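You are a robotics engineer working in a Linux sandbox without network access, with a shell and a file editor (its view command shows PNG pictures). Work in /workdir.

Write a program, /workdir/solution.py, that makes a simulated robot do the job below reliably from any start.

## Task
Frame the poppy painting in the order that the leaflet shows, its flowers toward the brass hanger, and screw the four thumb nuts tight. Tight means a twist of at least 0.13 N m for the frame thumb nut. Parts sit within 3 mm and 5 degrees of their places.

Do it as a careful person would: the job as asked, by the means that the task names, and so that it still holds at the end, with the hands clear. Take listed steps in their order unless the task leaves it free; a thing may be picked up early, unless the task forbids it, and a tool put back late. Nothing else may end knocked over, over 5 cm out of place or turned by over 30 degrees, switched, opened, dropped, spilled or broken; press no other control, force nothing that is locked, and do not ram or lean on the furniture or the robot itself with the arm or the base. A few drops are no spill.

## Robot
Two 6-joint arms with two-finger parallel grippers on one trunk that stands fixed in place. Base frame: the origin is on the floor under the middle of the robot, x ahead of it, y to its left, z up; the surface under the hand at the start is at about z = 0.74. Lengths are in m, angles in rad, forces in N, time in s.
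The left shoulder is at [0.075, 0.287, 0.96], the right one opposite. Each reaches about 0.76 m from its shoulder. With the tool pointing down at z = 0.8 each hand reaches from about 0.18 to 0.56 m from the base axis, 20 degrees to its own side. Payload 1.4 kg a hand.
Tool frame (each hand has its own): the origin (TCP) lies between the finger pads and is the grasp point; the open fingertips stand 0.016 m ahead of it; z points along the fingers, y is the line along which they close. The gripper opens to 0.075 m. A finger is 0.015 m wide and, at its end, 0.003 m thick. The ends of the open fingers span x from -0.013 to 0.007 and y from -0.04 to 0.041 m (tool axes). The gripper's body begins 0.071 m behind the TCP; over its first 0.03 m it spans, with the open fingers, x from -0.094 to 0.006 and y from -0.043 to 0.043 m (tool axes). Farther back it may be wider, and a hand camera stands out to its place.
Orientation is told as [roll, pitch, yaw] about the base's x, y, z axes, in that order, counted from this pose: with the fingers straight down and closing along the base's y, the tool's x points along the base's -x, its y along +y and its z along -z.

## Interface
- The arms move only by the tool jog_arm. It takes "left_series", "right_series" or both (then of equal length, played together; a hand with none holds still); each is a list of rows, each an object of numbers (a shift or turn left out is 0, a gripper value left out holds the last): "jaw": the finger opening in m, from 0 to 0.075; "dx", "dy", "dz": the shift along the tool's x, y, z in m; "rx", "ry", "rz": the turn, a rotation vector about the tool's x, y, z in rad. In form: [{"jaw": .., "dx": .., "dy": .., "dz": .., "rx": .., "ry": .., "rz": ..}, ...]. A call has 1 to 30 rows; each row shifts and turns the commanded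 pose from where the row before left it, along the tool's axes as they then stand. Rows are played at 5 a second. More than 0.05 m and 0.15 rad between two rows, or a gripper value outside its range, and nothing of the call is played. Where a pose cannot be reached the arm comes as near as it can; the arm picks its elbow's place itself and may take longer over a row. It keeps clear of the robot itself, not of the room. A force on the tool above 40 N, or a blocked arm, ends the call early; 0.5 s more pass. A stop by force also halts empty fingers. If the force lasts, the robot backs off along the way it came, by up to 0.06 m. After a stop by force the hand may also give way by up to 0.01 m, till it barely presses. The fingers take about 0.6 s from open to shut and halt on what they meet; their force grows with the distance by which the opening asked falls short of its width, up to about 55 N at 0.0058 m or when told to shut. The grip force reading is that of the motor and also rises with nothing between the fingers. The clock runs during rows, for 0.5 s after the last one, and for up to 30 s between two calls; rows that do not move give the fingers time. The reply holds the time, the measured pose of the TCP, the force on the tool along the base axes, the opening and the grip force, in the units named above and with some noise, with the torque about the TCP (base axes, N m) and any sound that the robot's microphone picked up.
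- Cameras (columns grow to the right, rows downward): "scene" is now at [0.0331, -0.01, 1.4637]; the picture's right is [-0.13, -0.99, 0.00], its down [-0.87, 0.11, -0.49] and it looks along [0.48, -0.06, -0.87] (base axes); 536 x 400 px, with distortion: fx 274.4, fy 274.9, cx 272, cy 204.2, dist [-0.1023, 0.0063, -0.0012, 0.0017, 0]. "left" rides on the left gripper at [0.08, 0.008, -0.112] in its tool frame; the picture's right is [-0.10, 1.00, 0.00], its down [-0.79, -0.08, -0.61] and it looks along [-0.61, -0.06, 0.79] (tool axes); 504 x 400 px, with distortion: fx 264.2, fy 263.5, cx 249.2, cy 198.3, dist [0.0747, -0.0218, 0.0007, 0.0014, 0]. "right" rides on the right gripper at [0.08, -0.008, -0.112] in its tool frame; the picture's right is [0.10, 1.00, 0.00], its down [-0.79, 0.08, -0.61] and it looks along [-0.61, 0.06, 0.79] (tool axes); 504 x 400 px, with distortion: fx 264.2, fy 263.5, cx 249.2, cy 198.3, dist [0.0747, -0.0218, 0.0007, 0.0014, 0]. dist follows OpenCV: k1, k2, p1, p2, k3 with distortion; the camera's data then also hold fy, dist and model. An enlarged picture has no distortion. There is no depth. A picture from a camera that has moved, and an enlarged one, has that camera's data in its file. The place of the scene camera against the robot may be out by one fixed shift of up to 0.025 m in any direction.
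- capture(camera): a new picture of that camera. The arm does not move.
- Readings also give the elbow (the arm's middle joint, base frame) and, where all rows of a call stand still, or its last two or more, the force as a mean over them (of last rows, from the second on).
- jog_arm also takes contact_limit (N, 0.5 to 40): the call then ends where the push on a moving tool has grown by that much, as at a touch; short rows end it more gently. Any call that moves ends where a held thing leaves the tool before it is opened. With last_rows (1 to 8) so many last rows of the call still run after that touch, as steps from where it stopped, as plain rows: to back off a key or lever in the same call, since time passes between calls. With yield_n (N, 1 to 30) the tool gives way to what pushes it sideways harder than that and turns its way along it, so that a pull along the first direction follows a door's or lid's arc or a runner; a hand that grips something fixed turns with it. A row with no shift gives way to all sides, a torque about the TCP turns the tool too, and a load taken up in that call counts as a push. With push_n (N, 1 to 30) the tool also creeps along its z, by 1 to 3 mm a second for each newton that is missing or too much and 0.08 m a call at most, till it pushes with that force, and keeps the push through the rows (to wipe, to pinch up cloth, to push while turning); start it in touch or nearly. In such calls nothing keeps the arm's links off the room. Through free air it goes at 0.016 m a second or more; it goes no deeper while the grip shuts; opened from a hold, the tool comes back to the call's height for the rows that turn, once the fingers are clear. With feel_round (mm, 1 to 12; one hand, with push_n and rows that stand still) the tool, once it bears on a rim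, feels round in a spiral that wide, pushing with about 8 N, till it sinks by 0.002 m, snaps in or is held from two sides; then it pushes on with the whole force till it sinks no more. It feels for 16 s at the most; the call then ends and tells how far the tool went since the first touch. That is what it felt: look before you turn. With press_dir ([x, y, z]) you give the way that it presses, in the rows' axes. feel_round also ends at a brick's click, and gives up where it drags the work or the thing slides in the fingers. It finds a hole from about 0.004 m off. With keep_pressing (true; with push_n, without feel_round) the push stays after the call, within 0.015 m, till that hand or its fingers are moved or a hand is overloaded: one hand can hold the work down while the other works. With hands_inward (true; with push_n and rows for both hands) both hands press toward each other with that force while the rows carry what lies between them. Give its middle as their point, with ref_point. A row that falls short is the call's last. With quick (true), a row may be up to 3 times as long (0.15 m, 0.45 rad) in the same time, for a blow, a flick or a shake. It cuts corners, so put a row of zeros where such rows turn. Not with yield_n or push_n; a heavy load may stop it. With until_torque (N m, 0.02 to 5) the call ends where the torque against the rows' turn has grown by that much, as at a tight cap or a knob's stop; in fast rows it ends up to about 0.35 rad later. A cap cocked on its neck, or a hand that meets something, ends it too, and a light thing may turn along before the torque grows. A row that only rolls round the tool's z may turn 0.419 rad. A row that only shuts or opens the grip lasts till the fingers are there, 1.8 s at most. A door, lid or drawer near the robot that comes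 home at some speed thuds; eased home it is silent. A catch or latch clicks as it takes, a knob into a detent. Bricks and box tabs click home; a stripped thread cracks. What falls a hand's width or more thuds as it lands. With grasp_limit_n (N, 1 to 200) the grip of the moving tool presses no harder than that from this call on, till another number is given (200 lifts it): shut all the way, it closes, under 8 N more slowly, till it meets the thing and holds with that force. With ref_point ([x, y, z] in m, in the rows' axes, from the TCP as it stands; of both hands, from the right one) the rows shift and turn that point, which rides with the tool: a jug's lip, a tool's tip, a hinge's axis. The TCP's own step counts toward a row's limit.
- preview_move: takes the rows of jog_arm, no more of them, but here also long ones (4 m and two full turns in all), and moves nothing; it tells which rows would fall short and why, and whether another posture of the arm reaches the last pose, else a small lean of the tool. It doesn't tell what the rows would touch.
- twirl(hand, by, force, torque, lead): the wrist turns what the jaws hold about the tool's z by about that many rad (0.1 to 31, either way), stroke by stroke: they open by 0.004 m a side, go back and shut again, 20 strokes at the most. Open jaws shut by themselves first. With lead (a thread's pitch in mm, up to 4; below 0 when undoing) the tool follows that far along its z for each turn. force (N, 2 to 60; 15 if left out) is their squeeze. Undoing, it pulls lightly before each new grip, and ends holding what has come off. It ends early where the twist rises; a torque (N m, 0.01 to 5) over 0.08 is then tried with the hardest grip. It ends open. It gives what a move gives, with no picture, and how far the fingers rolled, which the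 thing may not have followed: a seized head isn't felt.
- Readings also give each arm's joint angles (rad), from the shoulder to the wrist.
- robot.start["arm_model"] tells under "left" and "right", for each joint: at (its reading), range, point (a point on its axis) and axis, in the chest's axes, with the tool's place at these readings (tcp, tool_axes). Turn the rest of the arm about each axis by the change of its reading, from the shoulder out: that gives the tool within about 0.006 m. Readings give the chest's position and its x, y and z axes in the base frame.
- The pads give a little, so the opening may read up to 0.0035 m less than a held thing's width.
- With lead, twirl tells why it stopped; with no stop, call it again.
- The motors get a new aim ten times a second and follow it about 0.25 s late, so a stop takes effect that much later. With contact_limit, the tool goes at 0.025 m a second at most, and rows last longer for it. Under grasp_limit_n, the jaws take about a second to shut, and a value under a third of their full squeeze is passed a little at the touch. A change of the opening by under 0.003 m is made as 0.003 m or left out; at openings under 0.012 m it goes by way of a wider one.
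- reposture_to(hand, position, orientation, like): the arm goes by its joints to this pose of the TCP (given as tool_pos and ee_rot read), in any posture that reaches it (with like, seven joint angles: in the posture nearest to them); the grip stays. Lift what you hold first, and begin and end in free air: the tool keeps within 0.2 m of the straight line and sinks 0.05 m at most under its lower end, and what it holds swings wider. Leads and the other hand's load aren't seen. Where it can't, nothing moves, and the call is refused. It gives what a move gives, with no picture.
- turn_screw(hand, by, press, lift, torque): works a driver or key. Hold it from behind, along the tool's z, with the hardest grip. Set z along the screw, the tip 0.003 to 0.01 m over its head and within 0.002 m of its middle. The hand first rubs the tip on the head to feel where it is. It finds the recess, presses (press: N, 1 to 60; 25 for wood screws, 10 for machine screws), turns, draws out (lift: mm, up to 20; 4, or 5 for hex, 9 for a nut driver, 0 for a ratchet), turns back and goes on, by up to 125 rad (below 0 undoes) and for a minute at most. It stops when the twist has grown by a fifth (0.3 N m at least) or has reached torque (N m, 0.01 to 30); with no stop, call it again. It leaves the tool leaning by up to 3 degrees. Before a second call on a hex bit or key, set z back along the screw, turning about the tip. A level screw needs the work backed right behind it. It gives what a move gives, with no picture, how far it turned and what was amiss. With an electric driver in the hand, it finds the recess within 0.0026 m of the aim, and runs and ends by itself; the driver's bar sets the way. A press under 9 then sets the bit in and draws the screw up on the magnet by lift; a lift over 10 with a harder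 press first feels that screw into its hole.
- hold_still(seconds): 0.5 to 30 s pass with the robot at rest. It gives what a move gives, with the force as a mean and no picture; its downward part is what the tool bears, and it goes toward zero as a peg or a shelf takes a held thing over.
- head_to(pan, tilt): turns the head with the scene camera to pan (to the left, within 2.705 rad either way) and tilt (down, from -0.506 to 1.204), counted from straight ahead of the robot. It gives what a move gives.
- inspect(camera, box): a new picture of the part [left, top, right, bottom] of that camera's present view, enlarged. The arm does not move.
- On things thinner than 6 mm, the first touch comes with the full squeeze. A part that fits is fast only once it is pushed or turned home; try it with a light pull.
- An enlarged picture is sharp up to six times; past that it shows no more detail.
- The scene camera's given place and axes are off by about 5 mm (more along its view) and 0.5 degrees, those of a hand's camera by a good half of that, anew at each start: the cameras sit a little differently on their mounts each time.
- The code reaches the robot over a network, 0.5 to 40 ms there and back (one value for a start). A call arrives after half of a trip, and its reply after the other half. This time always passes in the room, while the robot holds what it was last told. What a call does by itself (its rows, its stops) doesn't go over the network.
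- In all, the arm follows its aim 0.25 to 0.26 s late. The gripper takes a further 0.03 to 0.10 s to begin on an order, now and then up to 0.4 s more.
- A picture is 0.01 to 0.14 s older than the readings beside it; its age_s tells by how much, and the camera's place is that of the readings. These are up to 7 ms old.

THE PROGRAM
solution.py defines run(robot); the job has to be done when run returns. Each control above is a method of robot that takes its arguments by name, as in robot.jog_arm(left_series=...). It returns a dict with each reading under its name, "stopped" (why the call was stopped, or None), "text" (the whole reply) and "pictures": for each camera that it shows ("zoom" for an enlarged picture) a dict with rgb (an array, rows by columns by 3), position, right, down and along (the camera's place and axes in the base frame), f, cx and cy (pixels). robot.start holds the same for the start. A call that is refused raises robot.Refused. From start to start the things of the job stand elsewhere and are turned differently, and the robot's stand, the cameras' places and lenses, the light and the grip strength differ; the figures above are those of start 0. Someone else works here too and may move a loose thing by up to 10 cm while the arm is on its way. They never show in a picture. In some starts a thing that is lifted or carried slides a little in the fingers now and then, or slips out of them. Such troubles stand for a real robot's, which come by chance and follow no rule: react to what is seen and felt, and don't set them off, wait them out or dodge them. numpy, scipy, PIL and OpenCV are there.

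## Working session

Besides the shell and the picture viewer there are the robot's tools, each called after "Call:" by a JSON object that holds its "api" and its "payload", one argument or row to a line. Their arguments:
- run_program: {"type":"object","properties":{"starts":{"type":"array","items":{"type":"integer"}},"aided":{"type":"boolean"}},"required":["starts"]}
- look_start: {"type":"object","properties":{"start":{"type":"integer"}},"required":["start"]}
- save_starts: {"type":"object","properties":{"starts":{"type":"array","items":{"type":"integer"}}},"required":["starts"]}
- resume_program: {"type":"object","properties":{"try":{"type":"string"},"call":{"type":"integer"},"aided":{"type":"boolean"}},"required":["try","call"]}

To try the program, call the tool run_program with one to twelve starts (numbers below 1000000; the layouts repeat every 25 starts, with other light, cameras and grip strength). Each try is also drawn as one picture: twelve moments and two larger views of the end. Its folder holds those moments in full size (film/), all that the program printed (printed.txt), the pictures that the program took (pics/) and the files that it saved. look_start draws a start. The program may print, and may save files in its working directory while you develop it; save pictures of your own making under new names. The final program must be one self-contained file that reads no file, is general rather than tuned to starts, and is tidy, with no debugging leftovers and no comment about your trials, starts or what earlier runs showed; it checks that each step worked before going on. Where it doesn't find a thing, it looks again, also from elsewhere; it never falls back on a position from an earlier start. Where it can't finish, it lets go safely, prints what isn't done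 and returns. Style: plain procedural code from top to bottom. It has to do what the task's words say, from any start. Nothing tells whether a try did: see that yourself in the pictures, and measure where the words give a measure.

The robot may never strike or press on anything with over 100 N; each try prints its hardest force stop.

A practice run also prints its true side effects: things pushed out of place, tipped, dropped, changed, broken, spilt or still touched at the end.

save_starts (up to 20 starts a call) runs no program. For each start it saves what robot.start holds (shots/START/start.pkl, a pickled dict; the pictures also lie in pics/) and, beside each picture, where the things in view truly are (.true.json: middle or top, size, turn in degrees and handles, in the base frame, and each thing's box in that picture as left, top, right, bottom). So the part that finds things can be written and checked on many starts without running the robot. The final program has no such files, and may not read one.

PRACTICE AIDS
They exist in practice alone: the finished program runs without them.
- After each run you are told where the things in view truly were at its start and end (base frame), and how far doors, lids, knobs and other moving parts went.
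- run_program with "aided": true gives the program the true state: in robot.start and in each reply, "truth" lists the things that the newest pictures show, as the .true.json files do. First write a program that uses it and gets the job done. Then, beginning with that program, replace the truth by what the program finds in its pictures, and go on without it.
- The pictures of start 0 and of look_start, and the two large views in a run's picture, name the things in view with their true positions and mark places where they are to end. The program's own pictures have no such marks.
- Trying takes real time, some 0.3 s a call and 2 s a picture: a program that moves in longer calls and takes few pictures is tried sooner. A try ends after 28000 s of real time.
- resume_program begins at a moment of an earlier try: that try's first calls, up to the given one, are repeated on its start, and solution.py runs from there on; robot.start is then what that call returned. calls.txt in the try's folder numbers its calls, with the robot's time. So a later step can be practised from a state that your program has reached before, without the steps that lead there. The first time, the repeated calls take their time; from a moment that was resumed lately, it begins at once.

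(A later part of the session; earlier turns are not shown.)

```bash
cd /workdir/runs; for s in 100 101 107; do echo "== $s"; grep -E "SETBACK|SEAT|NUDGE|WAY|SLIDE|stopped|tops|SOUND|END|TRUE" 038_start$s/trail.txt | cut -c1-230; done
```

```text
== 100
[35 63s 158r] WAYS [0.21, -0.02, -0.02, 0.11, 0.04, 0.07] 
[35 63s 163r] WAY painting left 0.7856539047207939 0 [38.   18.   14.   38.    0.46] 0.18000000000000002 
[58 112s 224r] TRUE painting [0.495, -0.055, 0.769] yaw -94.0 tilt 14 [0.749, 0.79] in back [ 2.8  0.2 29. ] back (array([495., -52.]), -94.0) 
[68 130s 250r] SEAT painting over [-0.92 -0.8  -1.08 -1.2 ] high [-0.04 -0.02  0.08  0.05] [0.96, 0.96, 0.95, 0.96, 0.96, 0.97, 0.96, 0.44, 0.96] share=0.9662 count=260 pic=41
[69 130s 252r] TRUE painting [0.495, -0.052, 0.749] yaw -93.0 tilt 0 [0.748, 0.751] in back [-0.2 -0.   9. ] back (array([495., -52.]), -94.0) 
[69 130s 252r] WAY red right 0.9923598775598299 3 [] 0.007640122440170118 
[87 175s 310r] TRUE red [0.496, -0.053, 0.756] yaw -94.0 tilt 3 [0.751, 0.762] in back [ 0.8  1.  16. ] back (array([495., -52.]), -94.0) 
[95 186s 337r] SEAT red over [-1.46 -1.76 -0.54 -0.26] high [-2.33 -0.84 -1.63 -3.13] [0.58, 0.55, 0.63, 0.61, 0.55, 0.64, 0.62, 0.66, 0.64] share=0.6565 count=303 pic=63
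[96 186s 339r] TRUE red [0.496, -0.053, 0.752] yaw -94.0 tilt 0 [0.751, 0.754] in back [ 0.8  1.  12. ] back (array([495., -52.]), -94.0) 
[96 186s 339r] WAY cream right 1.02235987755983 1 [] 0.007640122440170118 
[106 215s 368r] stopped right why=stopped in row 11 (right hand): the held thing left the tool; the commanded pose is now the measured one
[106 215s 368r] SETBACK the cream slipped out of the fingers 
[122 242s 420r] SEAT cream over [-2.33 -1.96 -1.44 -0.15] high [18.66  4.78 -4.3   9.58] [0.15, 0.18, 0.09, 0.09, 0.09, 0.08, 0.17, 0.19, 0.16] share=0.1922 count=123 pic=88
[123 242s 422r] TRUE cream [0.49, -0.082, 0.776] yaw 76.0 tilt 12 [0.763, 0.789] in back [30.1 -2.9 36. ] back (array([495., -52.]), -94.0) 
[123 242s 422r] SETBACK the cream is not in the back 
[138 270s 468r] SEAT cream over [-2.93 -0.32 -0.67 -1.79] high [19.8   6.54 -2.03 11.23] [0.12, 0.15, 0.09, 0.1, 0.09, 0.09, 0.18, 0.1, 0.14] share=0.1767 count=103 pic=107
[139 270s 469r] TRUE cream [0.49, -0.082, 0.776] yaw 76.0 tilt 12 [0.763, 0.789] in back [30.1 -2.9 36. ] back (array([495., -52.]), -94.0) 
[139 270s 469r] SETBACK the cream is not in the back 
[156 301s 526r] SEAT cream over [-2.58  2.46 -0.64 -5.08] high [19.54  9.84  5.76 15.46] [0.11, 0.07, 0.09, 0.08, 0.08, 0.09, 0.13, 0.12, 0.15] share=0.1453 count=94 pic=127
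[157 301s 528r] TRUE cream [0.49, -0.082, 0.776] yaw 76.0 tilt 12 [0.763, 0.789] in back [30.1 -2.9 36. ] back (array([495., -52.]), -94.0) 
[157 301s 528r] SETBACK the cream is not in the back 
[174 332s 596r] SEAT cream over [-2.22  2.08 -1.04 -4.73] high [18.95  9.83  5.71 14.83] [0.1, 0.13, 0.08, 0.08, 0.09, 0.09, 0.1, 0.13, 0.12] share=0.1241 count=84 pic=147
[175 332s 597r] TRUE cream [0.49, -0.082, 0.776] yaw 76.0 tilt 12 [0.763, 0.789] in back [30.1 -2.9 36. ] back (array([495., -52.]), -94.0) 
[175 332s 597r] SETBACK the cream is not in the back 
[178 344s 602r] END ['painting', 'red'] [] 5 
== 101
[35 63s 125r] WAYS [0.01, 0.01, 0.07, 0.01, 0.52, 0.01] 
[35 63s 132r] WAY painting right 0.985181929208828 2 [28.   27.   18.   44.    0.46] 0.0 
[60 109s 191r] TRUE painting [0.419, 0.139, 0.776] yaw -96.0 tilt 18 [0.751, 0.8] in back [-3.8  0.5 36. ] back (array([418., 135.]), -96.0) 
[70 127s 221r] SEAT painting over [-0.92 -1.05 -1.08 -0.95] high [ 0.    0.02 -0.08 -0.1 ] [1.0, 1.0, 0.98, 0.98, 0.5, 0.94, 1.0, 0.3, 0.59] share=0.9797 count=241 pic=43
[71 127s 223r] TRUE painting [0.418, 0.136, 0.749] yaw -96.0 tilt 0 [0.748, 0.751] in back [-0.7 -0.1  9. ] back (array([418., 135.]), -96.0) 
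[71 127s 223r] WAY red left 0.9923598775598299 1 [] 0.007640122440170118 
[89 172s 289r] TRUE red [0.417, 0.137, 0.757] yaw -96.0 tilt 2 [0.753, 0.76] in back [-0.6 -1.1 17. ] back (array([418., 136.]), -96.0) 
[97 184s 304r] SEAT red over [-0.54 -1.13 -1.47 -0.9 ] high [-0.79 -0.47 -2.65 -2.97] [0.57, 0.55, 0.64, 0.52, 0.56, 0.64, 0.54, 0.61, 0.6] share=0.6442 count=365 pic=66
[98 184s 306r] TRUE red [0.418, 0.136, 0.752] yaw -96.0 tilt 0 [0.751, 0.754] in back [ 0.3 -0.  12. ] back (array([418., 136.]), -96.0) 
[98 184s 306r] WAY cream left 0.9642802448803403 1 [] 0.06571975511965976 
[115 227s 372r] TRUE cream [0.417, 0.137, 0.762] yaw -96.0 tilt 1 [0.759, 0.765] in back [-0.7 -0.1 22. ] back (array([417., 136.]), -96.0) 
[123 240s 397r] SEAT cream over [-0.3  -0.16 -1.7  -1.84] high [-0.61 -0.49 -0.28 -0.4 ] [0.81, 0.8, 0.83, 0.8, 0.8, 0.81, 0.81, 0.8, 0.8] share=0.8339 count=526 pic=88
[124 240s 399r] TRUE cream [0.417, 0.137, 0.755] yaw -96.0 tilt 0 [0.754, 0.757] in back [-0.7 -0.1 15. ] back (array([417., 136.]), -96.0) 
[124 240s 399r] WAY gilt left 1.02235987755983 1 [] 0.007640122440170118 
[143 286s 467r] TRUE gilt [0.417, 0.137, 0.764] yaw -96.0 tilt 3 [0.76, 0.769] in back [-0.7 -0.1 24. ] back (array([417., 136.]), -96.0) 
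[151 298s 486r] SEAT gilt over [ 0.35 -0.49 -2.36 -1.51] high [-0.65 -0.09  0.49 -0.07] [0.68, 0.67, 0.7, 0.68, 0.72, 0.69, 0.65, 0.72, 0.7] share=0.7153 count=496 pic=112
[152 298s 488r] TRUE gilt [0.417, 0.137, 0.758] yaw -96.0 tilt 0 [0.757, 0.76] in back [-0.7 -0.1 18. ] back (array([417., 136.]), -96.0) 
[152 298s 489r] WAY pane right 0.17898412490717452 0 [38.   18.   14.   44.    0.46] 0.08000000000000002 
[157 316s 502r] stopped right why=["right hand out of reach, approached as far as the arm can: row 3 (row 3: the arm would meet the robot's body; short by 0.007 m and 0.0 rad)"]
[159 317s 504r] stopped right why=["right hand out of reach, approached as far as the arm can: row 1 (row 1: the arm would meet the robot's body; short by 0.012 m and 0.017 rad)"]
[160 318s 504r] stopped right why=["right hand out of reach, approached as far as the arm can: row 1 (row 1: the arm would meet the robot's body; short by 0.011 m and 0.017 rad)"]
[162 318s 507r] stopped right why=["right hand out of reach, approached as far as the arm can: row 1 (row 1: the arm would meet the robot's body; short by 0.007 m and 0.017 rad)"]
[164 322s 509r] stopped right why=["right hand out of reach, approached as far as the arm can: row 1 (row 1: the arm would meet the robot's body; short by 0.024 m and 0.017 rad)"]
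[165 323s 510r] stopped right why=["right hand out of reach, approached as far as the arm can: row 1 (row 1: the arm would meet the robot's body; short by 0.011 m and 0.017 rad)"]
[166 324s 511r] SETBACK the fingers missed the pane 
[168 326s 512r] stopped right why=["right hand out of reach, approached as far as the arm can: row 1 (row 1: the arm would meet the robot's body; short by 0.011 m and 0.017 rad)"]
[180 338s 545r] WAY pane right 0.5900320046372143 0 [38.   18.   14.   44.    0.46] 0.18000000000000002 
[206 387s 620r] TRUE pane [0.42, 0.146, 0.779] yaw -98.0 tilt 14 [0.76, 0.798] in back [-1.4  2.6 39. ] back (array([417., 145.]), -100.0) 
[216 404s 656r] SEAT pane over [-0.81 -1.29 -1.19 -0.71] high [-0.09  0.09 -0.04 -0.22] [0.89, 0.89, 0.87, 0.89, 0.89, 0.87, 0.87, 0.87, 0.87] share=0.8932 count=485 pic=148
[217 404s 658r] TRUE pane [0.417, 0.145, 0.761] yaw -100.0 tilt 0 [0.76, 0.762] in back [ 0.1 -0.2 21. ] back (array([417., 145.]), -100.0) 
[217 404s 658r] WAY frame left 0.9923598775598299 1 [] 0.007640122440170118 
[226 430s 674r] SETBACK the fingers did not close on the part 
[238 441s 693r] WAY frame left 1.02235987755983 1 [] 0.007640122440170118 
[248 463s 709r] SETBACK the fingers did not close on the part 
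[260 473s 723r] WAY frame left 1.02235987755983 1 [] 0.007640122440170118 
[268 492s 740r] SETBACK the fingers did not close on the part 
[280 504s 755r] WAY frame left 1.02235987755983 1 [] 0.007640122440170118 
[288 523s 769r] SETBACK the fingers did not close on the part 
[300 533s 788r] WAY frame left 1.02235987755983 1 [] 0.007640122440170118 
[310 556s 805r] SETBACK the fingers did not close on the part 
[314 565s 810r] END ['painting', 'red', 'cream', 'gilt', 'pane'] [] 6 
== 107
[35 63s 161r] WAYS [3.0, 0.13, 0.67, 0.13, 0.04, 0.17] 
[35 63s 192r] SLIDE left 14 14 [596.37  32.37] -12.064475813247677 
[47 106s 236r] SETBACK the back is not where it was 
[59 117s 263r] WAYS [0.09, 0.07, 0.15, 0.07, 0.09, 0.07] 
[59 117s 264r] WAY painting right 0.9065978557447258 1 [28.   18.   18.   44.    0.46] 0.08000000000000002 
[84 169s 325r] TRUE painting [0.609, 0.081, 0.776] yaw -9.0 tilt 12 [0.762, 0.789] in back [-0.2 26.1 36. ] back (array([605.,  55.]), -9.0) 
[90 180s 336r] SETBACK the back is not where it was 
[103 206s 379r] SETBACK the back is not where it was 
[116 233s 423r] SETBACK the back is not where it was 
[129 258s 465r] SETBACK the back is not where it was 
[142 284s 521r] SETBACK the back is not where it was 
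[145 294s 527r] END [] [] 6 
```

```bash
cd /workdir/runs; grep -nE "^\[(21[7-9]|22[0-6]) " 038_start101/trail.txt | cut -c1-220; echo; grep -E "^\[(3[5-9]|4[0-7]) " 038_start107/trail.txt | cut -c1-220; cat ../dev/show.py ../dev/dbg.py
```

```text
277:[217 404s 658r] TRUE pane [0.417, 0.145, 0.761] yaw -100.0 tilt 0 [0.76, 0.762] in back [ 0.1 -0.2 21. ] back (array([417., 145.]), -100.0) 
278:[217 404s 658r] MARK pane call 217 
279:[217 404s 658r] WAY frame left 0.9923598775598299 1 [] 0.007640122440170118 
280:[217 404s 658r] travel right [ 190. -470. 1000.] lift=0.0 room=0.002 margin=0.2947
281:[218 413s 662r] travel left [547.67 399.72 804.59] lift=0.0 room=0.0 margin=0.3374
282:[220 419s 666r] locate left share=0.7904 count=138 off=[  3.96   7.35 -17.75 -39.09 105.18  -3.29] pic=149
283:[220 419s 667r] refit frame [ 0.03 -0.12  0.   -0.    0.   -0.23] share=0.7831 count=137 pic=150
284:[220 419s 667r] locate left share=0.7844 count=137 off=[-0.04  0.14 -0.28 -0.85  1.44  0.17] pic=151
285:[222 423s 669r] locate left share=0.5772 count=87 off=[ 4.23 -3.47  2.78 -1.47 -5.97  5.93] pic=152
286:[224 426s 672r] locate left share=0.6296 count=88 off=[ 0.33 -0.23  1.41 -0.72 -7.37 -0.16] pic=153
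287:[225 428s 673r] at grip [ 0.86  0.62  1.31  3.05 -0.62  1.72] 
288:[226 430s 674r] jaw 0.0 0.027999999999999997 40.8 
289:[226 430s 674r] SETBACK the fingers did not close on the part 
290:[226 430s 674r] MARK setback1 call 226 

[35 63s 126r] tips right [-2.88  0.42 -0.12] 0.3378011095690176 
[35 63s 130r] locate right share=0.9507 count=396 off=[  2.86  -0.69   5.97  -0.46   7.91 -24.76] pic=17
[35 63s 132r] locate right share=0.7836 count=408 off=[ 1.69 -1.47 -1.22 -4.43  1.64  3.17] pic=18
[35 63s 134r] locate right share=0.9638 count=294 off=[  0.39  -0.61  -1.13 -11.53  -3.03  -0.03] pic=19
[35 63s 137r] locate right share=0.8969 count=204 off=[ 0.5  -0.32 -0.05  6.56 -1.37  2.18] pic=20
[35 63s 138r] MODEL right 4 [ 0.19 -0.79  0.1   1.58  0.21  1.66] [ 1.66  2.5   3.66 14.29 10.32 -0.84 -0.82 -0.43 -5.64  3.51] 
[35 63s 138r] MARK ready call 35 
[35 63s 161r] WAYS [3.0, 0.13, 0.67, 0.13, 0.04, 0.17] 
[35 63s 192r] SLIDE left 14 14 [596.37  32.37] -12.064475813247677 
[35 63s 192r] travel right [ 190. -470. 1000.] lift=0.0 room=0.002 margin=0.3237
[36 81s 202r] travel left [560.4    7.46 813.55] lift=0.0 room=0.002 margin=0.3493
[38 86s 209r] locate left share=0.8627 count=309 off=[-1.87 -0.66 -0.02  3.24 -1.15 -3.09] pic=21
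[38 86s 210r] refit back [-0.01  0.    0.    0.   -0.   -0.27] share=0.8255 count=227 pic=22
[38 86s 210r] locate left share=0.8364 count=230 off=[ 0.02  0.   -0.03 -0.05 -0.22  0.03] pic=23
[40 90s 214r] locate left share=0.8702 count=229 off=[ 0.73 -0.31  0.89 -2.21 -1.17  0.85] pic=24
[41 92s 215r] at grip [ 2.58 -1.5   4.29 -3.49 -9.77 -1.12] 
[42 94s 217r] jaw 0.02 0.02 33.1 
[47 106s 232r] locate left share=0.4521 count=275 off=[-0.54 -0.67 -2.08 -6.38 -0.18  4.06] pic=25
[47 106s 234r] locate left share=0.4671 count=289 off=[-0.25 -0.36 -1.69 -4.72 -0.88  2.54] pic=26
[47 106s 235r] refit back [ 3.72 -7.51  0.   -0.   -0.   43.54] share=0.1767 count=44 pic=27
[47 106s 235r] locate left share=0.1308 count=34 off=[-3.12  0.13 -2.96 -0.2   1.59 -3.71] pic=28
[47 106s 236r] locate left share=0.419 count=107 off=[-10.84 -17.77  -3.94 -36.77 -57.56 -46.35] pic=29
[47 106s 236r] SETBACK the back is not where it was 
[47 106s 236r] MARK setback0 call 47 
import sys,cv2,numpy as np
# show.py run cols scale n n n ...
run=sys.argv[1]; cols=int(sys.argv[2]); s=float(sys.argv[3])
import glob
d=sorted(glob.glob(f'/workdir/runs/{run}*'))[0]
ims=[]
for n in sys.argv[4:]:
    for k in (range(int(n.split('-')[0]),int(n.split('-')[-1])+1)):
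        im=cv2.imread(f'{d}/v{k:03d}.jpg')
        if im is None: continue
        im=cv2.resize(im,None,fx=s,fy=s,interpolation=cv2.INTER_AREA); cv2.putText(im,str(k),(4,16),0,0.55,(255,255,255),2); ims.append(im)
W=max(i.shape[1] for i in ims); H=max(i.shape[0] for i in ims)
ims=[cv2.copyMakeBorder(i,0,H-i.shape[0],0,W-i.shape[1],0) for i in ims]
while len(ims)%cols: ims.append(ims[0]*0)
cv2.imwrite('/tmp/a.png',np.vstack([np.hstack(ims[i:i+cols]) for i in range(0,len(ims),cols)]))
import json,sys,glob,pickle
import numpy as np, cv2
from util import loadpic,grid
np.set_printoptions(precision=4,suppress=True,linewidth=180)
def load(*names):
    g={}
    exec(''.join(open('/workdir/dev/'+n+'.py').read() for n in names),g)
    return g
def draw(g,view,things,others=[],s=1.0):
    im=cv2.resize(np.clip(view['rgb'],0,255).astype(np.uint8)[:,:,::-1].copy(),None,fx=s,fy=s,interpolation=cv2.INTER_CUBIC)
    X,n,step=g['outline'](view,things,others)
    if len(X):
        f,st,us=g['find_edges'](view,X,n,step,3)
        for uv,a,b,c in zip(g['project'](view,X),f,st,us):
            col=(255,0,255) if not c else (0,255,0) if b>0.2 and abs(a)<0.9 else (0,0,255)
            cv2.circle(im,tuple(np.round(((uv+0.5)*s-0.5)*16).astype(int).tolist()),16,col,-1,cv2.LINE_AA,4)
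    return im

def loadv(run,n):
    tag,a,views,things,tools=pickle.load(open(sorted(glob.glob(f'/workdir/runs/{run}*'))[0]+f'/v{n:03d}.pkl','rb'))
    for v in views:
        v['rgb']=cv2.imdecode(v['rgb'],1).astype(np.float32)
        if v['blind'] is not None: v['blind']=np.unpackbits(v['blind']).reshape(v['rgb'].shape[:2]).astype(np.float32)
    return tag,a,views,things,tools

def tile(ims,cols,f='/tmp/a.png'):
    W_=max(i.shape[1] for i in ims); H=max(i.shape[0] for i in ims)
    ims=[cv2.copyMakeBorder(i,0,H-i.shape[0],0,W_-i.shape[1],0) for i in ims]
    while len(ims)%cols: ims.append(ims[0]*0)
    cv2.imwrite(f,np.vstack([np.hstack(ims[i:i+cols]) for i in range(0,len(ims),cols)]))
```

```bash
cd /workdir/dev; python3 show.py 038_start101 3 0.9 149 152 153; cp /tmp/a.png /tmp/b.png; python3 show.py 038_start107 3 0.9 21 24 25 27 29; grep -E "^\[(2[23][0-9]|24[0-8]) " ../runs/038_start101/trail.txt | grep -E "locate|grip|jaw" | cut -c1-200; grep -E "MODEL|tips" ../runs/038_start101/trail.txt
```

```text
[220 419s 666r] locate left share=0.7904 count=138 off=[  3.96   7.35 -17.75 -39.09 105.18  -3.29] pic=149
[220 419s 667r] locate left share=0.7844 count=137 off=[-0.04  0.14 -0.28 -0.85  1.44  0.17] pic=151
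[222 423s 669r] locate left share=0.5772 count=87 off=[ 4.23 -3.47  2.78 -1.47 -5.97  5.93] pic=152
[224 426s 672r] locate left share=0.6296 count=88 off=[ 0.33 -0.23  1.41 -0.72 -7.37 -0.16] pic=153
[225 428s 673r] at grip [ 0.86  0.62  1.31  3.05 -0.62  1.72] 
[226 430s 674r] jaw 0.0 0.027999999999999997 40.8 
[240 449s 698r] locate left share=0.7874 count=137 off=[  3.55   7.72 -15.79 -36.76 104.52  -3.86] pic=161
[240 449s 699r] locate left share=0.7849 count=135 off=[-0.09  0.3  -0.29 -1.26  1.46  0.27] pic=163
[242 453s 702r] locate left share=0.535 count=85 off=[ 4.6  -3.55  2.7  -2.92 -7.36  7.89] pic=164
[244 456s 704r] locate left share=0.6864 count=85 off=[-0.36 -0.02  0.85 -0.15 -5.91 -1.74] pic=165
[246 459s 707r] locate left share=0.6528 count=95 off=[ 0.35 -0.42  1.35  1.29 -7.43  1.14] pic=166
[247 461s 708r] at grip [-6.67 -1.23 -4.94 -9.36 24.2   1.9 ] 
[248 463s 709r] jaw 0.0 0.027999999999999997 41.7 
[22 37s 75r] tips left [-2.83 -2.22 -1.34] 0.30005767189012944 
[22 37s 94r] MODEL left 4 [ 0.34 -0.88  0.26  0.42  1.28  0.35] [  1.18   2.16   3.08   8.62   9.55 -13.27  -0.87   0.94  -4.88   3.7 ] 
[35 63s 112r] tips right [-0.35 -0.18 -2.88] 0.29535737218280117 
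[35 63s 115r] MODEL right 3 [-0.34 -0.87  0.03 -2.57  0.72 -3.58] [ 1.29  2.38 -2.17  5.46 -5.59 -3.92  1.01 -1.9  -3.83  3.45] 
```

View /tmp/b.png

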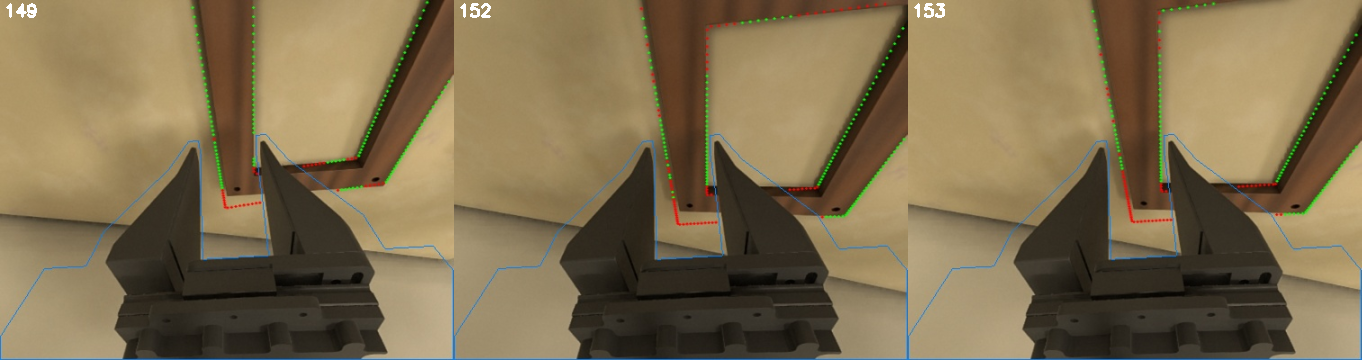

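View /tmp/a.png

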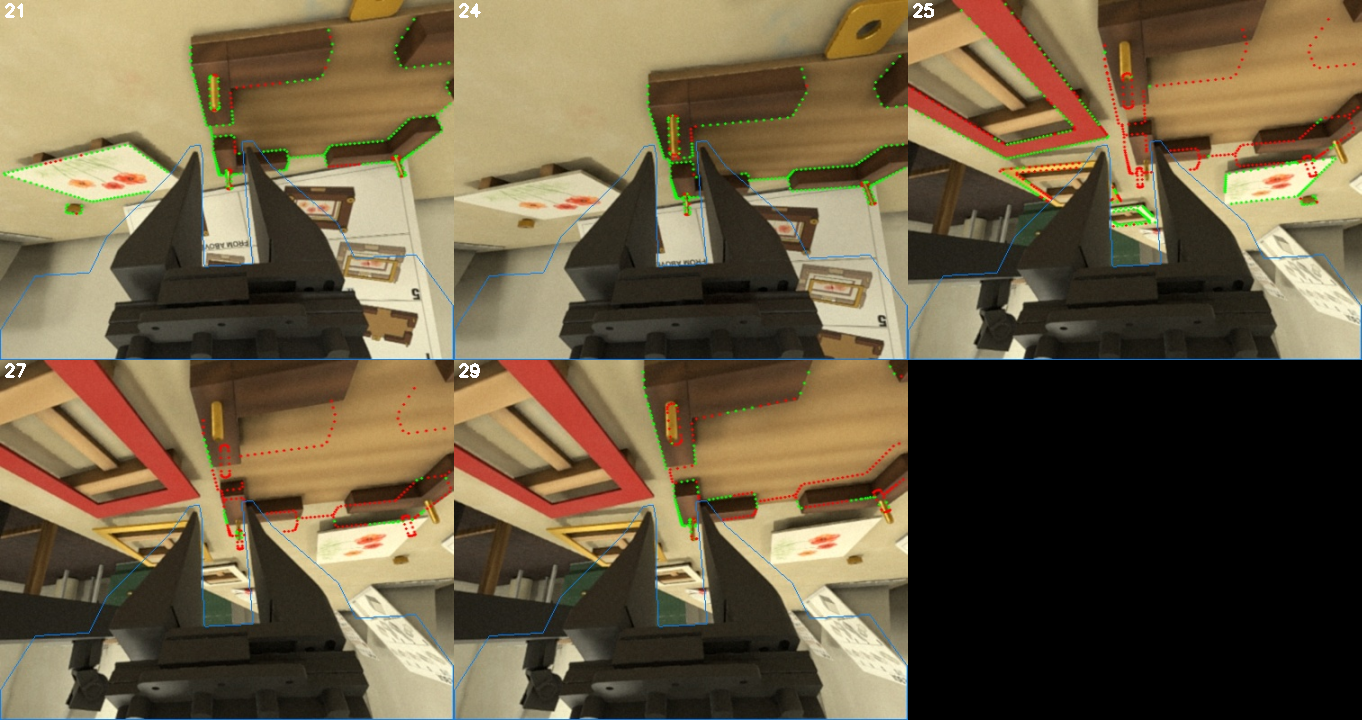

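```bash
cd /workdir/runs; grep -E "^\[(4[89]|5[0-9]|7[0-9]|8[0-9]|90) " 038_start107/trail.txt | grep -vE "spot nut|refit nut|travel" | cut -c1-170; grep -E "spot frame|refit frame|level" 038_start101/trail.txt | head -8
```

```text
[59 117s 250r] spot frame [628. 342.] 56.0 score=0.9318
[59 117s 251r] spot back [602.  54.] -8.0 score=0.8086
[59 117s 252r] spot red [430. 120.] 92.0 score=0.8764
[59 117s 253r] spot gilt [392. -58.] 80.0 score=0.7653
[59 117s 255r] spot cream [ 404. -256.] 88.0 score=0.8351
[59 117s 257r] spot painting [ 650. -158.] -88.00000000000003 score=0.8234
[59 117s 259r] spot pane [434. 346.] 88.0 score=0.7397
[59 117s 259r] refit frame [ 7.73  6.35 -0.   -0.    0.    3.68] share=1.0 count=241 pic=30
[59 117s 259r] refit back [  2.81  -0.88  -0.     0.     0.   -22.03] share=0.8079 count=371 pic=31
[59 117s 260r] refit red [  1.84  -0.2    0.     0.     0.   -21.5 ] share=0.9764 count=289 pic=32
[59 117s 260r] refit gilt [ 0.29  0.1  -0.   -0.   -0.   -5.99] share=0.9271 count=178 pic=33
[59 117s 260r] refit cream [-0.95 -0.83 -0.    0.    0.   33.65] share=1.0 count=176 pic=34
[59 117s 260r] refit painting [-1.73  0.61  0.    0.   -0.   -2.62] share=0.9762 count=123 pic=35
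[59 117s 260r] refit pane [ 2.1   0.73  0.    0.    0.   -6.85] share=0.9651 count=166 pic=36
[59 117s 261r] SURVEY []  pic=41
[59 117s 263r] WAYS [0.09, 0.07, 0.15, 0.07, 0.09, 0.07] 
[59 117s 264r] MARK placed call 59 
[59 117s 264r] WAY painting right 0.9065978557447258 1 [28.   18.   18.   44.    0.46] 0.08000000000000002 
[70 147s 287r] closed 0.0022 
[72 148s 289r] refit painting [ -9.21   2.43   3.98  19.27 -18.66  34.91] share=0.8088 count=165 pic=48
[72 148s 289r] load [-2.68 -9.93  0.85 19.37  6.56 38.99] 
[74 153s 297r] locate right share=0.8479 count=184 off=[ 2.05  0.9   1.92  3.73 -7.79 -9.07] pic=49
[74 153s 297r] refit back [ 0.02  0.01  0.   -0.   -0.    0.16] share=0.8326 count=179 pic=50
[74 153s 297r] locate right share=0.8419 count=181 off=[ 0.02 -0.01  0.01  0.12 -0.    0.13] pic=51
[75 153s 298r] refit painting [ 2.68 -1.47  0.63 -0.31 -4.31  7.21] share=0.3812 count=85 pic=52
[77 157s 303r] locate right share=0.8023 count=144 off=[-0.06 -0.73  0.3  -0.53  0.04 -0.19] pic=53
[78 157s 305r] refit painting [  0.79  -6.27   2.39   0.42 -22.28   8.52] share=0.2664 count=69 pic=54
[78 157s 305r] over painting [-1.56  2.59 -3.49 -5.53  7.29 -3.55] 
[80 160s 310r] locate right share=0.8466 count=151 off=[-0.33 -0.73 -0.18  0.07 -0.01 -5.71] pic=55
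[81 160s 312r] refit painting [  0.86  -6.01   2.31   0.48 -23.25   0.38] share=0.2717 count=72 pic=56
[81 160s 312r] over painting [-0.64  1.09 -3.02 -1.95  2.89  4.19] 
[81 160s 312r] MARK painting_over call 81 
[84 169s 325r] TRUE painting [0.609, 0.081, 0.776] yaw -9.0 tilt 12 [0.762, 0.789] in back [-0.2 26.1 36. ] back (array([605.,  55.]), -9.0) 
[88 176s 331r] MARK painting_laid call 88 
[90 180s 335r] locate right share=0.3767 count=139 off=[-0.77  0.82 -2.    5.6  -1.05 -5.22] pic=57
[90 180s 335r] locate right share=0.3859 count=143 off=[-0.73  0.78 -1.93  5.5  -0.83 -4.69] pic=58
[90 180s 335r] refit back [2.93 0.17 0.   0.   0.   9.18] share=0.466 count=98 pic=59
[90 180s 335r] locate right share=0.481 count=101 off=[ 0.55  0.2  -0.58  0.6   1.09  2.47] pic=60
[90 180s 336r] locate right share=0.4641 count=97 off=[ 0.63  0.14 -0.57  0.97  2.02  3.11] pic=61
[90 180s 336r] SETBACK the back is not where it was 
[90 180s 336r] MARK setback1 call 90 
[10 8s 11r] spot frame [482. 378.] 108.0 score=0.9388
[10 8s 37r] level [0.83 2.99 4.95 2.93 1.33 2.29 2.07] [ 2.51 -2.8  -0.77] 
[10 8s 41r] level [-1.05  0.52  2.33  0.47 -0.98  0.07  0.01] [ 0.06 -1.69  0.03] 
[10 8s 42r] refit frame [ 7.25  6.06  0.    0.    0.   -0.42] share=1.0 count=301 pic=1
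[180 338s 526r] spot frame [480. 378.] 108.0 score=0.936
[180 338s 540r] refit frame [ 7.95  4.89  0.    0.    0.   -0.39] share=1.0 count=300 pic=118
[220 419s 667r] refit frame [ 0.03 -0.12  0.   -0.    0.   -0.23] share=0.7831 count=137 pic=150
[238 441s 688r] spot frame [480. 378.] 108.0 score=0.9363
```

```bash
cd /workdir/dev; python3 show.py 038_start107 3 0.8 47 48 49 52 54 57;  grep -E "^\[(6[0-9]|7[0-2]) " ../runs/038_start107/trail.txt | cut -c1-170
```

```text
[61 134s 274r] locate right share=0.988 count=87 off=[  6.91  -1.99  -3.61 -14.28  -1.56 -11.28] pic=42
[61 134s 275r] locate right share=0.9634 count=81 off=[ 4.96 -2.23 -1.63 -4.31  6.48 -1.32] pic=43
[61 134s 275r] refit painting [-0.05  0.09  0.    0.   -0.   -1.12] share=1.0 count=73 pic=44
[61 134s 275r] locate right share=1.0 count=73 off=[ 0.51 -0.3  -0.38 -1.82 -0.36 -0.34] pic=45
[63 136s 277r] locate right share=0.8556 count=79 off=[ 2.5  -0.01 -0.57 -0.98  3.2  -0.6 ] pic=46
[66 139s 279r] locate right share=0.8571 count=92 off=[-1.09  1.3   1.07  0.36 -0.16 -3.1 ] pic=47
[66 139s 279r] scooped [ 1.07 -1.49 -0.33 -5.47  3.7   4.43] 
[68 143s 282r] nipped 0.0057 0.009380513179937745 
[70 147s 287r] closed 0.0022 
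[72 148s 289r] refit painting [ -9.21   2.43   3.98  19.27 -18.66  34.91] share=0.8088 count=165 pic=48
[72 148s 289r] load [-2.68 -9.93  0.85 19.37  6.56 38.99] 
[72 148s 290r] travel right [595.13   6.23 848.55] lift=0.03 room=0.002 margin=0.5433
```

View /tmp/a.png

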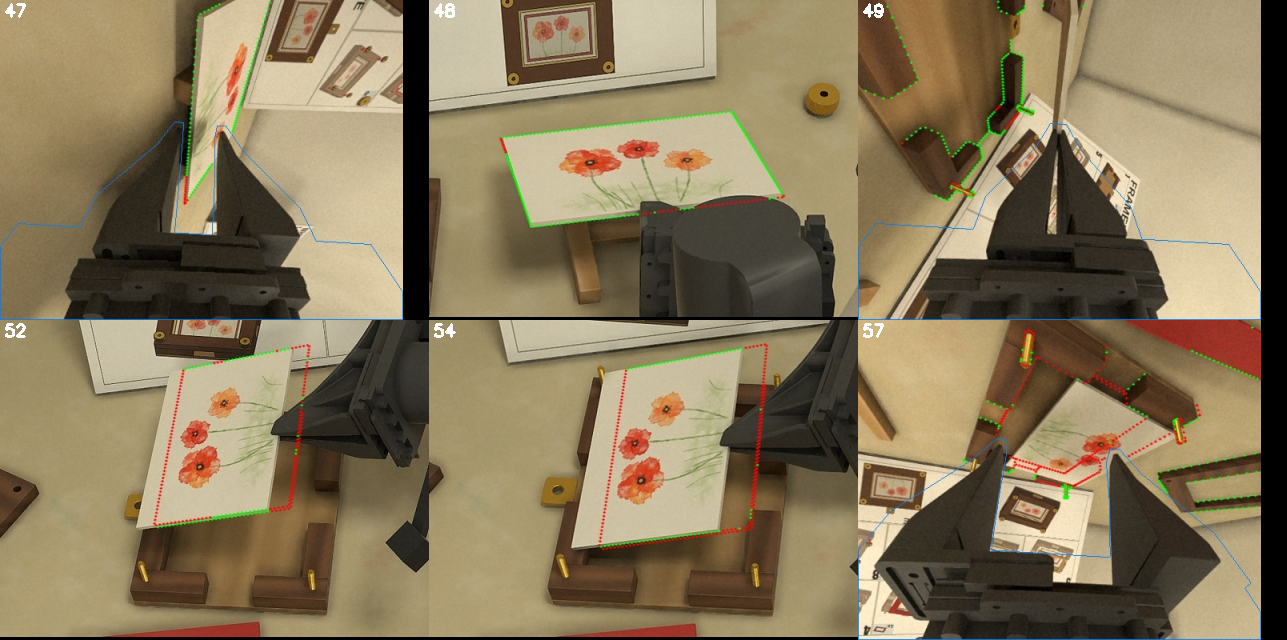

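```bash
cd /workdir/runs; for s in 104 112; do echo "== $s"; grep -E "SETBACK|NUDGE|WAY |SLIDE|stopped|tops|SOUND|END|\] NUT|FETCH|ON STUD|spot nut" 038_start$s/trail.txt | cut -c1-150 | awk '!/spot nut/ || (n++%1==0 && $0 !~ /\[(10|11) /)' | head -70; done | grep -v "spot nut" 
```

```text
== 104
[35 62s 177r] WAY painting left 0.9065978557447258 0 [28.   14.   22.   44.    0.46] 0.08000000000000002 
[69 128s 264r] WAY red left 1.02235987755983 3 [] 0.007640122440170118 
[78 148s 282r] stopped left why=stopped in row 11 (left hand): the held thing left the tool; the commanded pose is now the measured one
[78 148s 282r] SETBACK the red slipped out of the fingers 
[95 174s 328r] NUDGE red left 1 0.0215551653861817 1.14 
[112 210s 369r] NUDGE red left 2 0.00751965663788549 1.14 
[129 245s 417r] WAY cream left 0.9329203673205104 3 [] 0.09707963267948964 
[155 299s 505r] WAY gilt left 1.02235987755983 3 [] 0.007640122440170118 
[179 351s 605r] WAY pane right 0.8996165387367485 0 [38.   14.   14.   44.    0.46] 0.08000000000000002 
[217 414s 703r] WAY frame left 0.9923598775598299 3 [] 0.007640122440170118 
[242 464s 764r] tops [39.8  39.42 39.59 39.97] 
[253 478s 791r] SLIDE left 8 8 [509.17  50.4 ] -60.14710512885102 
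[264 503s 833r] NUT nut 3 [ 337.96 -331.55  740.  ] (np.float64(1.0), np.float64(-0.1130295430540606), 0.26) 
[274 522s 847r] stopped right why=stopped in row 5 (right hand): the held thing left the tool; the commanded pose is now the measured one
[274 522s 847r] SETBACK the nut 3 slipped out of the fingers 
[287 531s 859r] NUT nut 3 [ 335.96 -331.8   740.  ] (np.float64(1.0), np.float64(-0.1147351796646534), 0.26) 
[317 577s 927r] ON STUD 0 -0.1437677657288236 [ 0.16 -0.35 -1.7 ] 
[323 583s 939r] ON STUD 0.0012 -5.89691941233194 [ 1.81  1.75 -6.63] 
[425 730s 1270r] SLIDE right 15 15 [507.91  80.98] 34.7310203623009 
[439 759s 1340r] NUT nut 2 [ 569.25 -294.66  740.  ] (np.float64(1.0), np.float64(0.010490246190522483), 0.26) 
[467 804s 1393r] ON STUD 0 -4.341267933133032 [ 0.12  0.33 -5.29] 
[567 947s 1651r] NUT nut 1 [590.71 -51.49 740.  ] (np.float64(1.0), np.float64(0.43793477980056444), 0.5) 
[567 947s 1651r] FETCH nut 1 0.5 [528.21 -76.49 740.  ] 1.0 
[582 971s 1673r] NUT nut 1 [528.21 -76.49 740.  ] (np.float64(1.0), np.float64(0.4453817393595454), 0.26) 
[592 984s 1685r] stopped right why=stopped in row 7 (right hand): the held thing left the tool; the commanded pose is now the measured one
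[592 984s 1685r] SETBACK the nut 1 slipped out of the fingers 
[604 994s 1697r] NUT nut 1 [638.8  -60.38 740.  ] (np.float64(0.6484648628979996), np.float64(0.39251616528084754), 0.62) 
[604 994s 1697r] FETCH nut 1 0.62 [538.8  -97.88 740.  ] 1.0 
[619 1023s 1722r] NUT nut 1 [538.8  -97.88 740.  ] (np.float64(1.0), np.float64(0.39944945527576986), 0.26) 
[642 1051s 1763r] ON STUD 0 1.1926971070604988 [-2.39 -0.27 -0.55] 
[650 1061s 1778r] ON STUD 0.0012 1.1087917654168042 [ 2.05  1.64 -0.62] 
[660 1073s 1797r] ON STUD -0.0012 1.1466385159160861 [-0.36 -1.26 -0.59] 
[670 1086s 1817r] ON STUD 0 -4.842684754734199 [ 0.2   0.24 -5.72] 
[771 1229s 2165r] SLIDE left 16 16 [545.52   5.05] 136.97626930715032 
[788 1270s 2272r] SETBACK no loose nut is within reach 
[799 1279s 2283r] SETBACK no loose nut is within reach 
[807 1283s 2292r] SETBACK no loose nut is within reach 
[815 1287s 2299r] SETBACK no loose nut is within reach 
[823 1291s 2309r] SETBACK no loose nut is within reach 
[823 1291s 2309r] END ['painting', 'red', 'cream', 'gilt', 'pane', 'frame', 'nut 3', 'nut 2', 'nut 1'] [3, 1, 2] 8 
== 112
[35 63s 174r] WAY painting right 1.016597855744726 1 [28.   18.   18.   44.    0.46] 0.0 
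[68 121s 255r] WAY red left 0.9713598775598299 3 [] 0.02864012244017012 
[95 177s 339r] NUDGE red left 0 0.0060102665707913545 1.14 
[112 212s 377r] WAY cream left 0.9329203673205104 3 [] 0.09707963267948964 
[138 267s 463r] WAY gilt left 0.9852802448803403 3 [] 0.04471975511965976 
[162 318s 562r] WAY pane right 0.8545231237766351 0 [28.   14.   14.   44.    0.46] 0.16000000000000003 
[197 382s 676r] WAY frame left 0.9923598775598299 1 [] 0.007640122440170118 
[224 436s 737r] tops [35.73 32.46 32.13 35.4 ] 
[235 450s 757r] NUT nut 3 [ 392.18 -343.21  740.  ] (np.float64(1.0), np.float64(-0.12935952665930228), 0.26) 
[261 492s 807r] ON STUD 0 -5.128954919991692 [ 0.34  0.75 -5.97] 
[365 641s 1146r] SLIDE left 19 23 [461.67 -17.37] 81.72215949590564 
[378 679s 1239r] SLIDE left 5 5 [460.48 -16.08] 81.41370907236667 
[392 708s 1276r] NUT nut 2 [ 548.95 -316.99  740.  ] (np.float64(1.0), np.float64(-0.03472521871781408), 0.26) 
[403 730s 1293r] stopped right why=stopped in row 13 (right hand): the held thing left the tool; the commanded pose is now the measured one
[403 730s 1293r] SETBACK the nut 2 slipped out of the fingers 
[415 740s 1306r] NUT nut 2 [ 664.14 -359.21  740.  ] (np.float64(1.0), np.float64(-0.09769400815075871), 0.62) 
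[415 740s 1306r] FETCH nut 2 0.62 [ 576.64 -346.71  740.  ] 1.0 
[430 768s 1331r] NUT nut 2 [ 576.64 -346.71  740.  ] (np.float64(1.0), np.float64(-0.09016475032864452), 0.26) 
[460 809s 1385r] ON STUD 0 0.3575173196829068 [-0.75  0.48 -1.26] 
[470 822s 1403r] ON STUD 0.0012 -5.297953478383147 [ 1.56  1.69 -6.11] 
[574 968s 1678r] NUT nut 1 [ 732.58 -248.23  740.  ] (np.float64(0.7684266330013758), np.float64(0.07681524512614944), 0.82) 
[574 968s 1678r] FETCH nut 1 0.82 [ 570.08 -248.23  740.  ] 1.0 
[587 994s 1700r] NUT nut 1 [ 570.08 -248.23  740.  ] (np.float64(1.0), np.float64(0.10114034648226666), 0.26) 
[616 1033s 1757r] ON STUD 0 -4.547573978781687 [ 1.06  1.26 -5.47] 
[720 1179s 2065r] SETBACK no loose nut is within reach 
[729 1186s 2077r] NUT nut 0 [546.  50. 740.] (np.float64(0.10986601467338374), np.float64(0.27506560366147764), 0.5) 
[729 1186s 2077r] FETCH nut 0 0.5 [333.5  75.  740. ] 1.0 
[731 1196s 2083r] SETBACK a nut is not where it was 
[742 1207s 2096r] NUT nut 0 [546.  50. 740.] (np.float64(0.08638275120567002), np.float64(0.27506560366147764), 0.5) 
[742 1207s 2096r] FETCH nut 0 0.5 [333.5  75.  740. ] 1.0 
[744 1216s 2101r] SETBACK a nut is not where it was 
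[755 1226s 2112r] NUT nut 0 [548.  50. 740.] (np.float64(0.2128554070318025), np.float64(0.18585290420952255), 0.5) 
[755 1226s 2112r] FETCH nut 0 0.5 [335.5  75.  740. ] 1.0 
[757 1235s 2117r] SETBACK a nut is not where it was 
[768 1246s 2129r] NUT nut 0 [546.  50. 740.] (np.float64(0.08984028304701887), np.float64(0.27506560366147764), 0.5) 
[768 1246s 2129r] FETCH nut 0 0.5 [333.5  75.  740. ] 1.0 
[770 1255s 2134r] SETBACK a nut is not where it was 
[773 1265s 2140r] END ['painting', 'red', 'cream', 'gilt', 'pane', 'frame', 'nut 3', 'nut 2', 'nut 1'] [3, 0, 1] 6 
```

```bash
cd /workdir/runs; for s in 105 106 109 110; do echo "== $s"; grep -E "SETBACK|NUDGE|SLIDE|stopped|SOUND|END|\] NUT|FETCH|ON STUD" 038_start$s/trail.txt | cut -c1-130 | sed 's/np.float64//g' ; done; ls 038_start104 | grep -v "^v\|^mark"; ls 038_start104/film | head -20
```

```text
== 105
[102 184s 302r] NUDGE red left 0 0.00658074861962676 1.14 
[169 328s 508r] NUDGE gilt left 0 0.006331403000683712 1.14 
[252 482s 743r] NUT nut 3 [ 489.13 -381.06  740.  ] ((1.0), (-0.18669191830866563), 0.26) 
[276 522s 788r] ON STUD 0 -5.936137870563164 [ 0.88  1.04 -6.66] 
[367 653s 1030r] SLIDE left 19 19 [488.78  49.75] 129.5937413289665 
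[382 693s 1124r] NUT nut 2 [ 530.11 -302.68  740.  ] ((1.0), (-0.005703851036781095), 0.26) 
[409 739s 1173r] ON STUD 0 0.4602619684334133 [-0.37  0.13 -1.18] 
[421 755s 1194r] ON STUD 0.0012 -5.011957571770191 [ 0.83  1.42 -5.87] 
[512 886s 1433r] NUT nut 0 [ 615.74 -252.1   740.  ] ((0.640730086161079), (0.08598601873441895), 0.38) 
[512 886s 1433r] FETCH nut 0 0.38 [ 578.24 -264.6   740.  ] 1.0 
[528 911s 1455r] NUT nut 0 [ 578.24 -264.6   740.  ] ((0.9123627893263067), (0.06820968803468361), 0.26) 
[558 951s 1508r] ON STUD 0 0.05244261698449104 [-1.21 -0.48 -1.53] 
[572 970s 1533r] ON STUD 0.0012 -0.24367112459271895 [ 1.74  0.13 -1.78] 
[584 985s 1555r] ON STUD -0.0012 -0.19193628233343113 [-0.72 -0.73 -1.74] 
[592 994s 1568r] ON STUD 0 0.32641090455821226 [ 0.2  -0.08 -1.3 ] 
[598 1001s 1579r] ON STUD 0.0024 -6.041629487991688 [ 2.11  1.33 -6.75] 
[688 1131s 1842r] SLIDE left 13 13 [505.75  66.92] 40.46351109451284 
[702 1168s 2005r] stopped left why=["left hand out of reach, approached as far as the arm can: row 1 (row 1: the arm can't take th
[704 1169s 2013r] SETBACK the back is not where it was 
[717 1181s 2028r] SLIDE left 3 3 [508.42  56.5 ] 43.04545718795018 
[728 1202s 2064r] SETBACK no loose nut is within reach 
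[739 1211s 2075r] SETBACK no loose nut is within reach 
[747 1215s 2083r] SETBACK no loose nut is within reach 
[755 1219s 2093r] SETBACK no loose nut is within reach 
[755 1219s 2093r] END ['painting', 'red', 'cream', 'gilt', 'pane', 'frame', 'nut 3', 'nut 2', 'nut 0'] [3, 0, 1] 5 
== 106
[45 83s 160r] stopped right why=stopped in row 5 (right hand): the held thing left the tool; the commanded pose is now the measure
[47 89s 163r] SETBACK the fingers missed the painting 
[122 218s 391r] NUDGE red left 0 0.009343554106246623 0.94 
[189 352s 613r] NUDGE gilt right 1 0.0067811049663268645 1.14 
[326 569s 905r] NUT nut 0 [ 460. -448.  740.] ((1.0), (-0.35437991912343725), 0.26) 
[355 616s 959r] ON STUD 0 -5.147146600916912 [ 0.26 -0.15 -5.98] 
[452 754s 1215r] SLIDE right 16 17 [564.76 -18.53] 28.038655006373336 
[464 783s 1284r] SLIDE right 4 4 [576.38 -45.08] 20.91812331555195 
[477 806s 1317r] NUT nut 2 [ 487.45 -271.17  740.  ] ((1.0), (0.06734092635751417), 0.26) 
[504 844s 1367r] ON STUD 0 -0.4364092931035471 [ 0.17 -0.21 -1.94] 
[514 856s 1385r] ON STUD 0.0012 -3.3920816561595553 [ 1.13  0.8  -4.48] 
[522 866s 1400r] ON STUD -0.0012 -2.9171631505957167 [ 0.18  0.78 -4.07] 
[528 872s 1411r] ON STUD 0 -3.1755545455859275 [ 0.44  0.58 -4.29] 
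[540 888s 1433r] ON STUD 0.0024 -3.4485771917640156 [ 1.62  2.09 -4.52] 
[545 893s 1438r] SETBACK a nut is not where it was 
[556 908s 1451r] SETBACK a nut is not where it was 
[567 923s 1465r] SETBACK a nut is not where it was 
[578 939s 1480r] SETBACK a nut is not where it was 
[589 954s 1494r] SETBACK a nut is not where it was 
[590 960s 1497r] END ['painting', 'red', 'cream', 'gilt', 'pane', 'frame', 'nut 0', 'nut 2'] [3] 6 
== 109
[35 64s 195r] SLIDE right 7 7 [442.17 100.5 ] -143.21124748391506 
[162 324s 584r] NUDGE gilt left 3 0.007006346996295656 1.1107474618042705 
[246 484s 794r] NUT nut 3 [ 351.75 -311.58  740.  ] ((1.0), (-0.03968253443695919), 0.26) 
[277 534s 861r] ON STUD 0 0.29049209377791235 [ 0.21 -0.53 -1.32] 
[283 540s 874r] ON STUD 0.0012 0.3227884989588023 [ 0.22  0.82 -1.29] 
[289 546s 887r] ON STUD -0.0012 0.24433931277388632 [-1.17  0.12 -1.36] 
[299 559s 910r] ON STUD 0 0.47757166220817326 [-0.05  0.08 -1.16] 
[313 578s 940r] ON STUD 0.0024 -5.874096078488648 [ 1.51  1.78 -6.6 ] 
[410 715s 1221r] NUT nut 0 [ 548.73 -265.49  740.  ] ((1.0), (0.07049733413797328), 0.26) 
[434 753s 1263r] ON STUD 0 -4.989578532467412 [ 0.43  0.38 -5.84] 
[524 883s 1494r] SLIDE right 17 17 [408.14  39.6 ] 97.94641445692918 
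[537 916s 1574r] NUT nut 1 [526.85 -92.77 740.  ] ((1.0), (0.4177582625750163), 0.26) 
[566 956s 1626r] ON STUD 0 0.016665256644794735 [-0.52  0.92 -1.55] 
[574 966s 1641r] ON STUD 0.0012 -5.727355967887086 [ 1.23  0.91 -6.48] 
[665 1098s 1917r] NUT nut 2 [ 592.11 -377.4   740.  ] ((1.0), (-0.14444691665167092), 0.38) 
[665 1098s 1917r] FETCH nut 2 0.38 [ 567.11 -377.4   740.  ] 1.0 
[681 1122s 1940r] NUT nut 2 [ 567.11 -377.4   740.  ] ((1.0), (-0.15146208183957446), 0.26) 
[703 1151s 1976r] ON STUD 0 -2.051192100525158 [ 0.07  0.35 -3.32] 
[713 1164s 1996r] ON STUD 0.0012 -1.7174640663017369 [ 0.81  1.3  -3.04] 
[725 1179s 2020r] ON STUD -0.0012 -1.4098618973336987 [-0.89 -0.58 -2.77] 
[739 1198s 2049r] ON STUD 0 -1.9260552495796655 [-0.03  0.39 -3.22] 
[753 1217s 2078r] ON STUD 0.0024 -2.0198148966700384 [ 2.22  1.45 -3.3 ] 
[759 1223s 2089r] ON STUD -0.0024 -2.4519904594694704 [-3.04 -1.19 -3.67] 
[773 1242s 2115r] ON STUD 0.0006 -2.0581704379660017 [ 0.55  1.66 -3.32] 
[785 1257s 2137r] ON STUD -0.0006 -1.525027477177747 [-0.53  0.05 -2.87] 
[797 1273s 2160r] ON STUD 0.0018 -1.7752699037659123 [ 1.94  1.78 -3.09] 
[803 1279s 2172r] ON STUD -0.0018 -1.8748293768780093 [-0.93 -0.66 -3.17] 
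[805 1280s 2175r] SETBACK the nut does not go over its stud 
[831 1316s 2237r] ON STUD 0 0.23747423341381052 [ 1.   -0.54 -1.36] 
[845 1335s 2266r] ON STUD 0.0012 0.3892648651849309 [ 1.76 -0.51 -1.24] 
[859 1353s 2294r] ON STUD -0.0012 0.40512822621486394 [ 0.64  0.56 -1.22] 
[867 1362s 2311r] ON STUD 0 0.3372836324026379 [ 0.36  0.23 -1.28] 
[873 1369s 2323r] ON STUD 0.0024 -5.395879514554183 [ 2.2   1.95 -6.19] 
[972 1516s 2640r] END ['painting', 'red', 'cream', 'gilt', 'pane', 'frame', 'nut 3', 'nut 0', 'nut 1', 'nut 2'] [0, 3, 1, 2] 1 
== 110
[35 63s 186r] SLIDE left 15 15 [515.24 -23.56] -94.1646055408818 
[162 330s 591r] NUDGE gilt right 2 0.006 1.14 
[190 389s 648r] SETBACK the fingers missed the pane 
[261 507s 810r] NUT nut 3 [ 445.03 -269.63  740.  ] ((1.0), (0.07870242202900675), 0.26) 
[288 550s 859r] ON STUD 0 -4.726333471722056 [ 0.17  0.13 -5.62] 
[389 694s 1126r] SLIDE right 20 25 [478.36 -46.74] 84.04234928216174 
[401 723s 1205r] SLIDE right 7 7 [502.88 -94.59] 77.35329811800558 
[413 748s 1244r] NUT nut 0 [ 496.74 -416.43  740.  ] ((1.0), (-0.26053567185911947), 0.26) 
[434 779s 1281r] ON STUD 0 -0.28015120450695236 [-0.28 -1.26 -1.81] 
[444 791s 1300r] ON STUD 0.0012 -5.117179988482705 [ 1.36  0.38 -5.96] 
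[547 938s 1572r] NUT nut 2 [ 545.21 -416.52  740.  ] ((1.0), (-0.23567443161458218), 0.26) 
[577 982s 1635r] ON STUD 0 -5.556062477441628 [ 0.71  1.35 -6.32] 
[680 1126s 1958r] NUT nut 1 [ 649.14 -202.82  740.  ] ((1.0), (0.16347994718555456), 0.62) 
[680 1126s 1958r] FETCH nut 1 0.62 [ 574.14 -352.82  740.  ] 1.0 
[695 1149s 1980r] NUT nut 1 [ 574.14 -352.82  740.  ] ((0.7147757579674521), (-0.10237768816864785), 0.26) 
[723 1186s 2035r] ON STUD 0 -4.678313046871101 [ 0.33  0.58 -5.31] 
[846 1354s 2512r] SETBACK the back is not where it was 
calls.txt
film
film.png
pics
printed.txt
solution.py
trail.txt
00_0s.png
01_56s.png
02_98s.png
03_167s.png
04_263s.png
05_370s.png
06_560s.png
07_736s.png
08_915s.png
09_1104s.png
10_1279s.png
11_1291s.png
```

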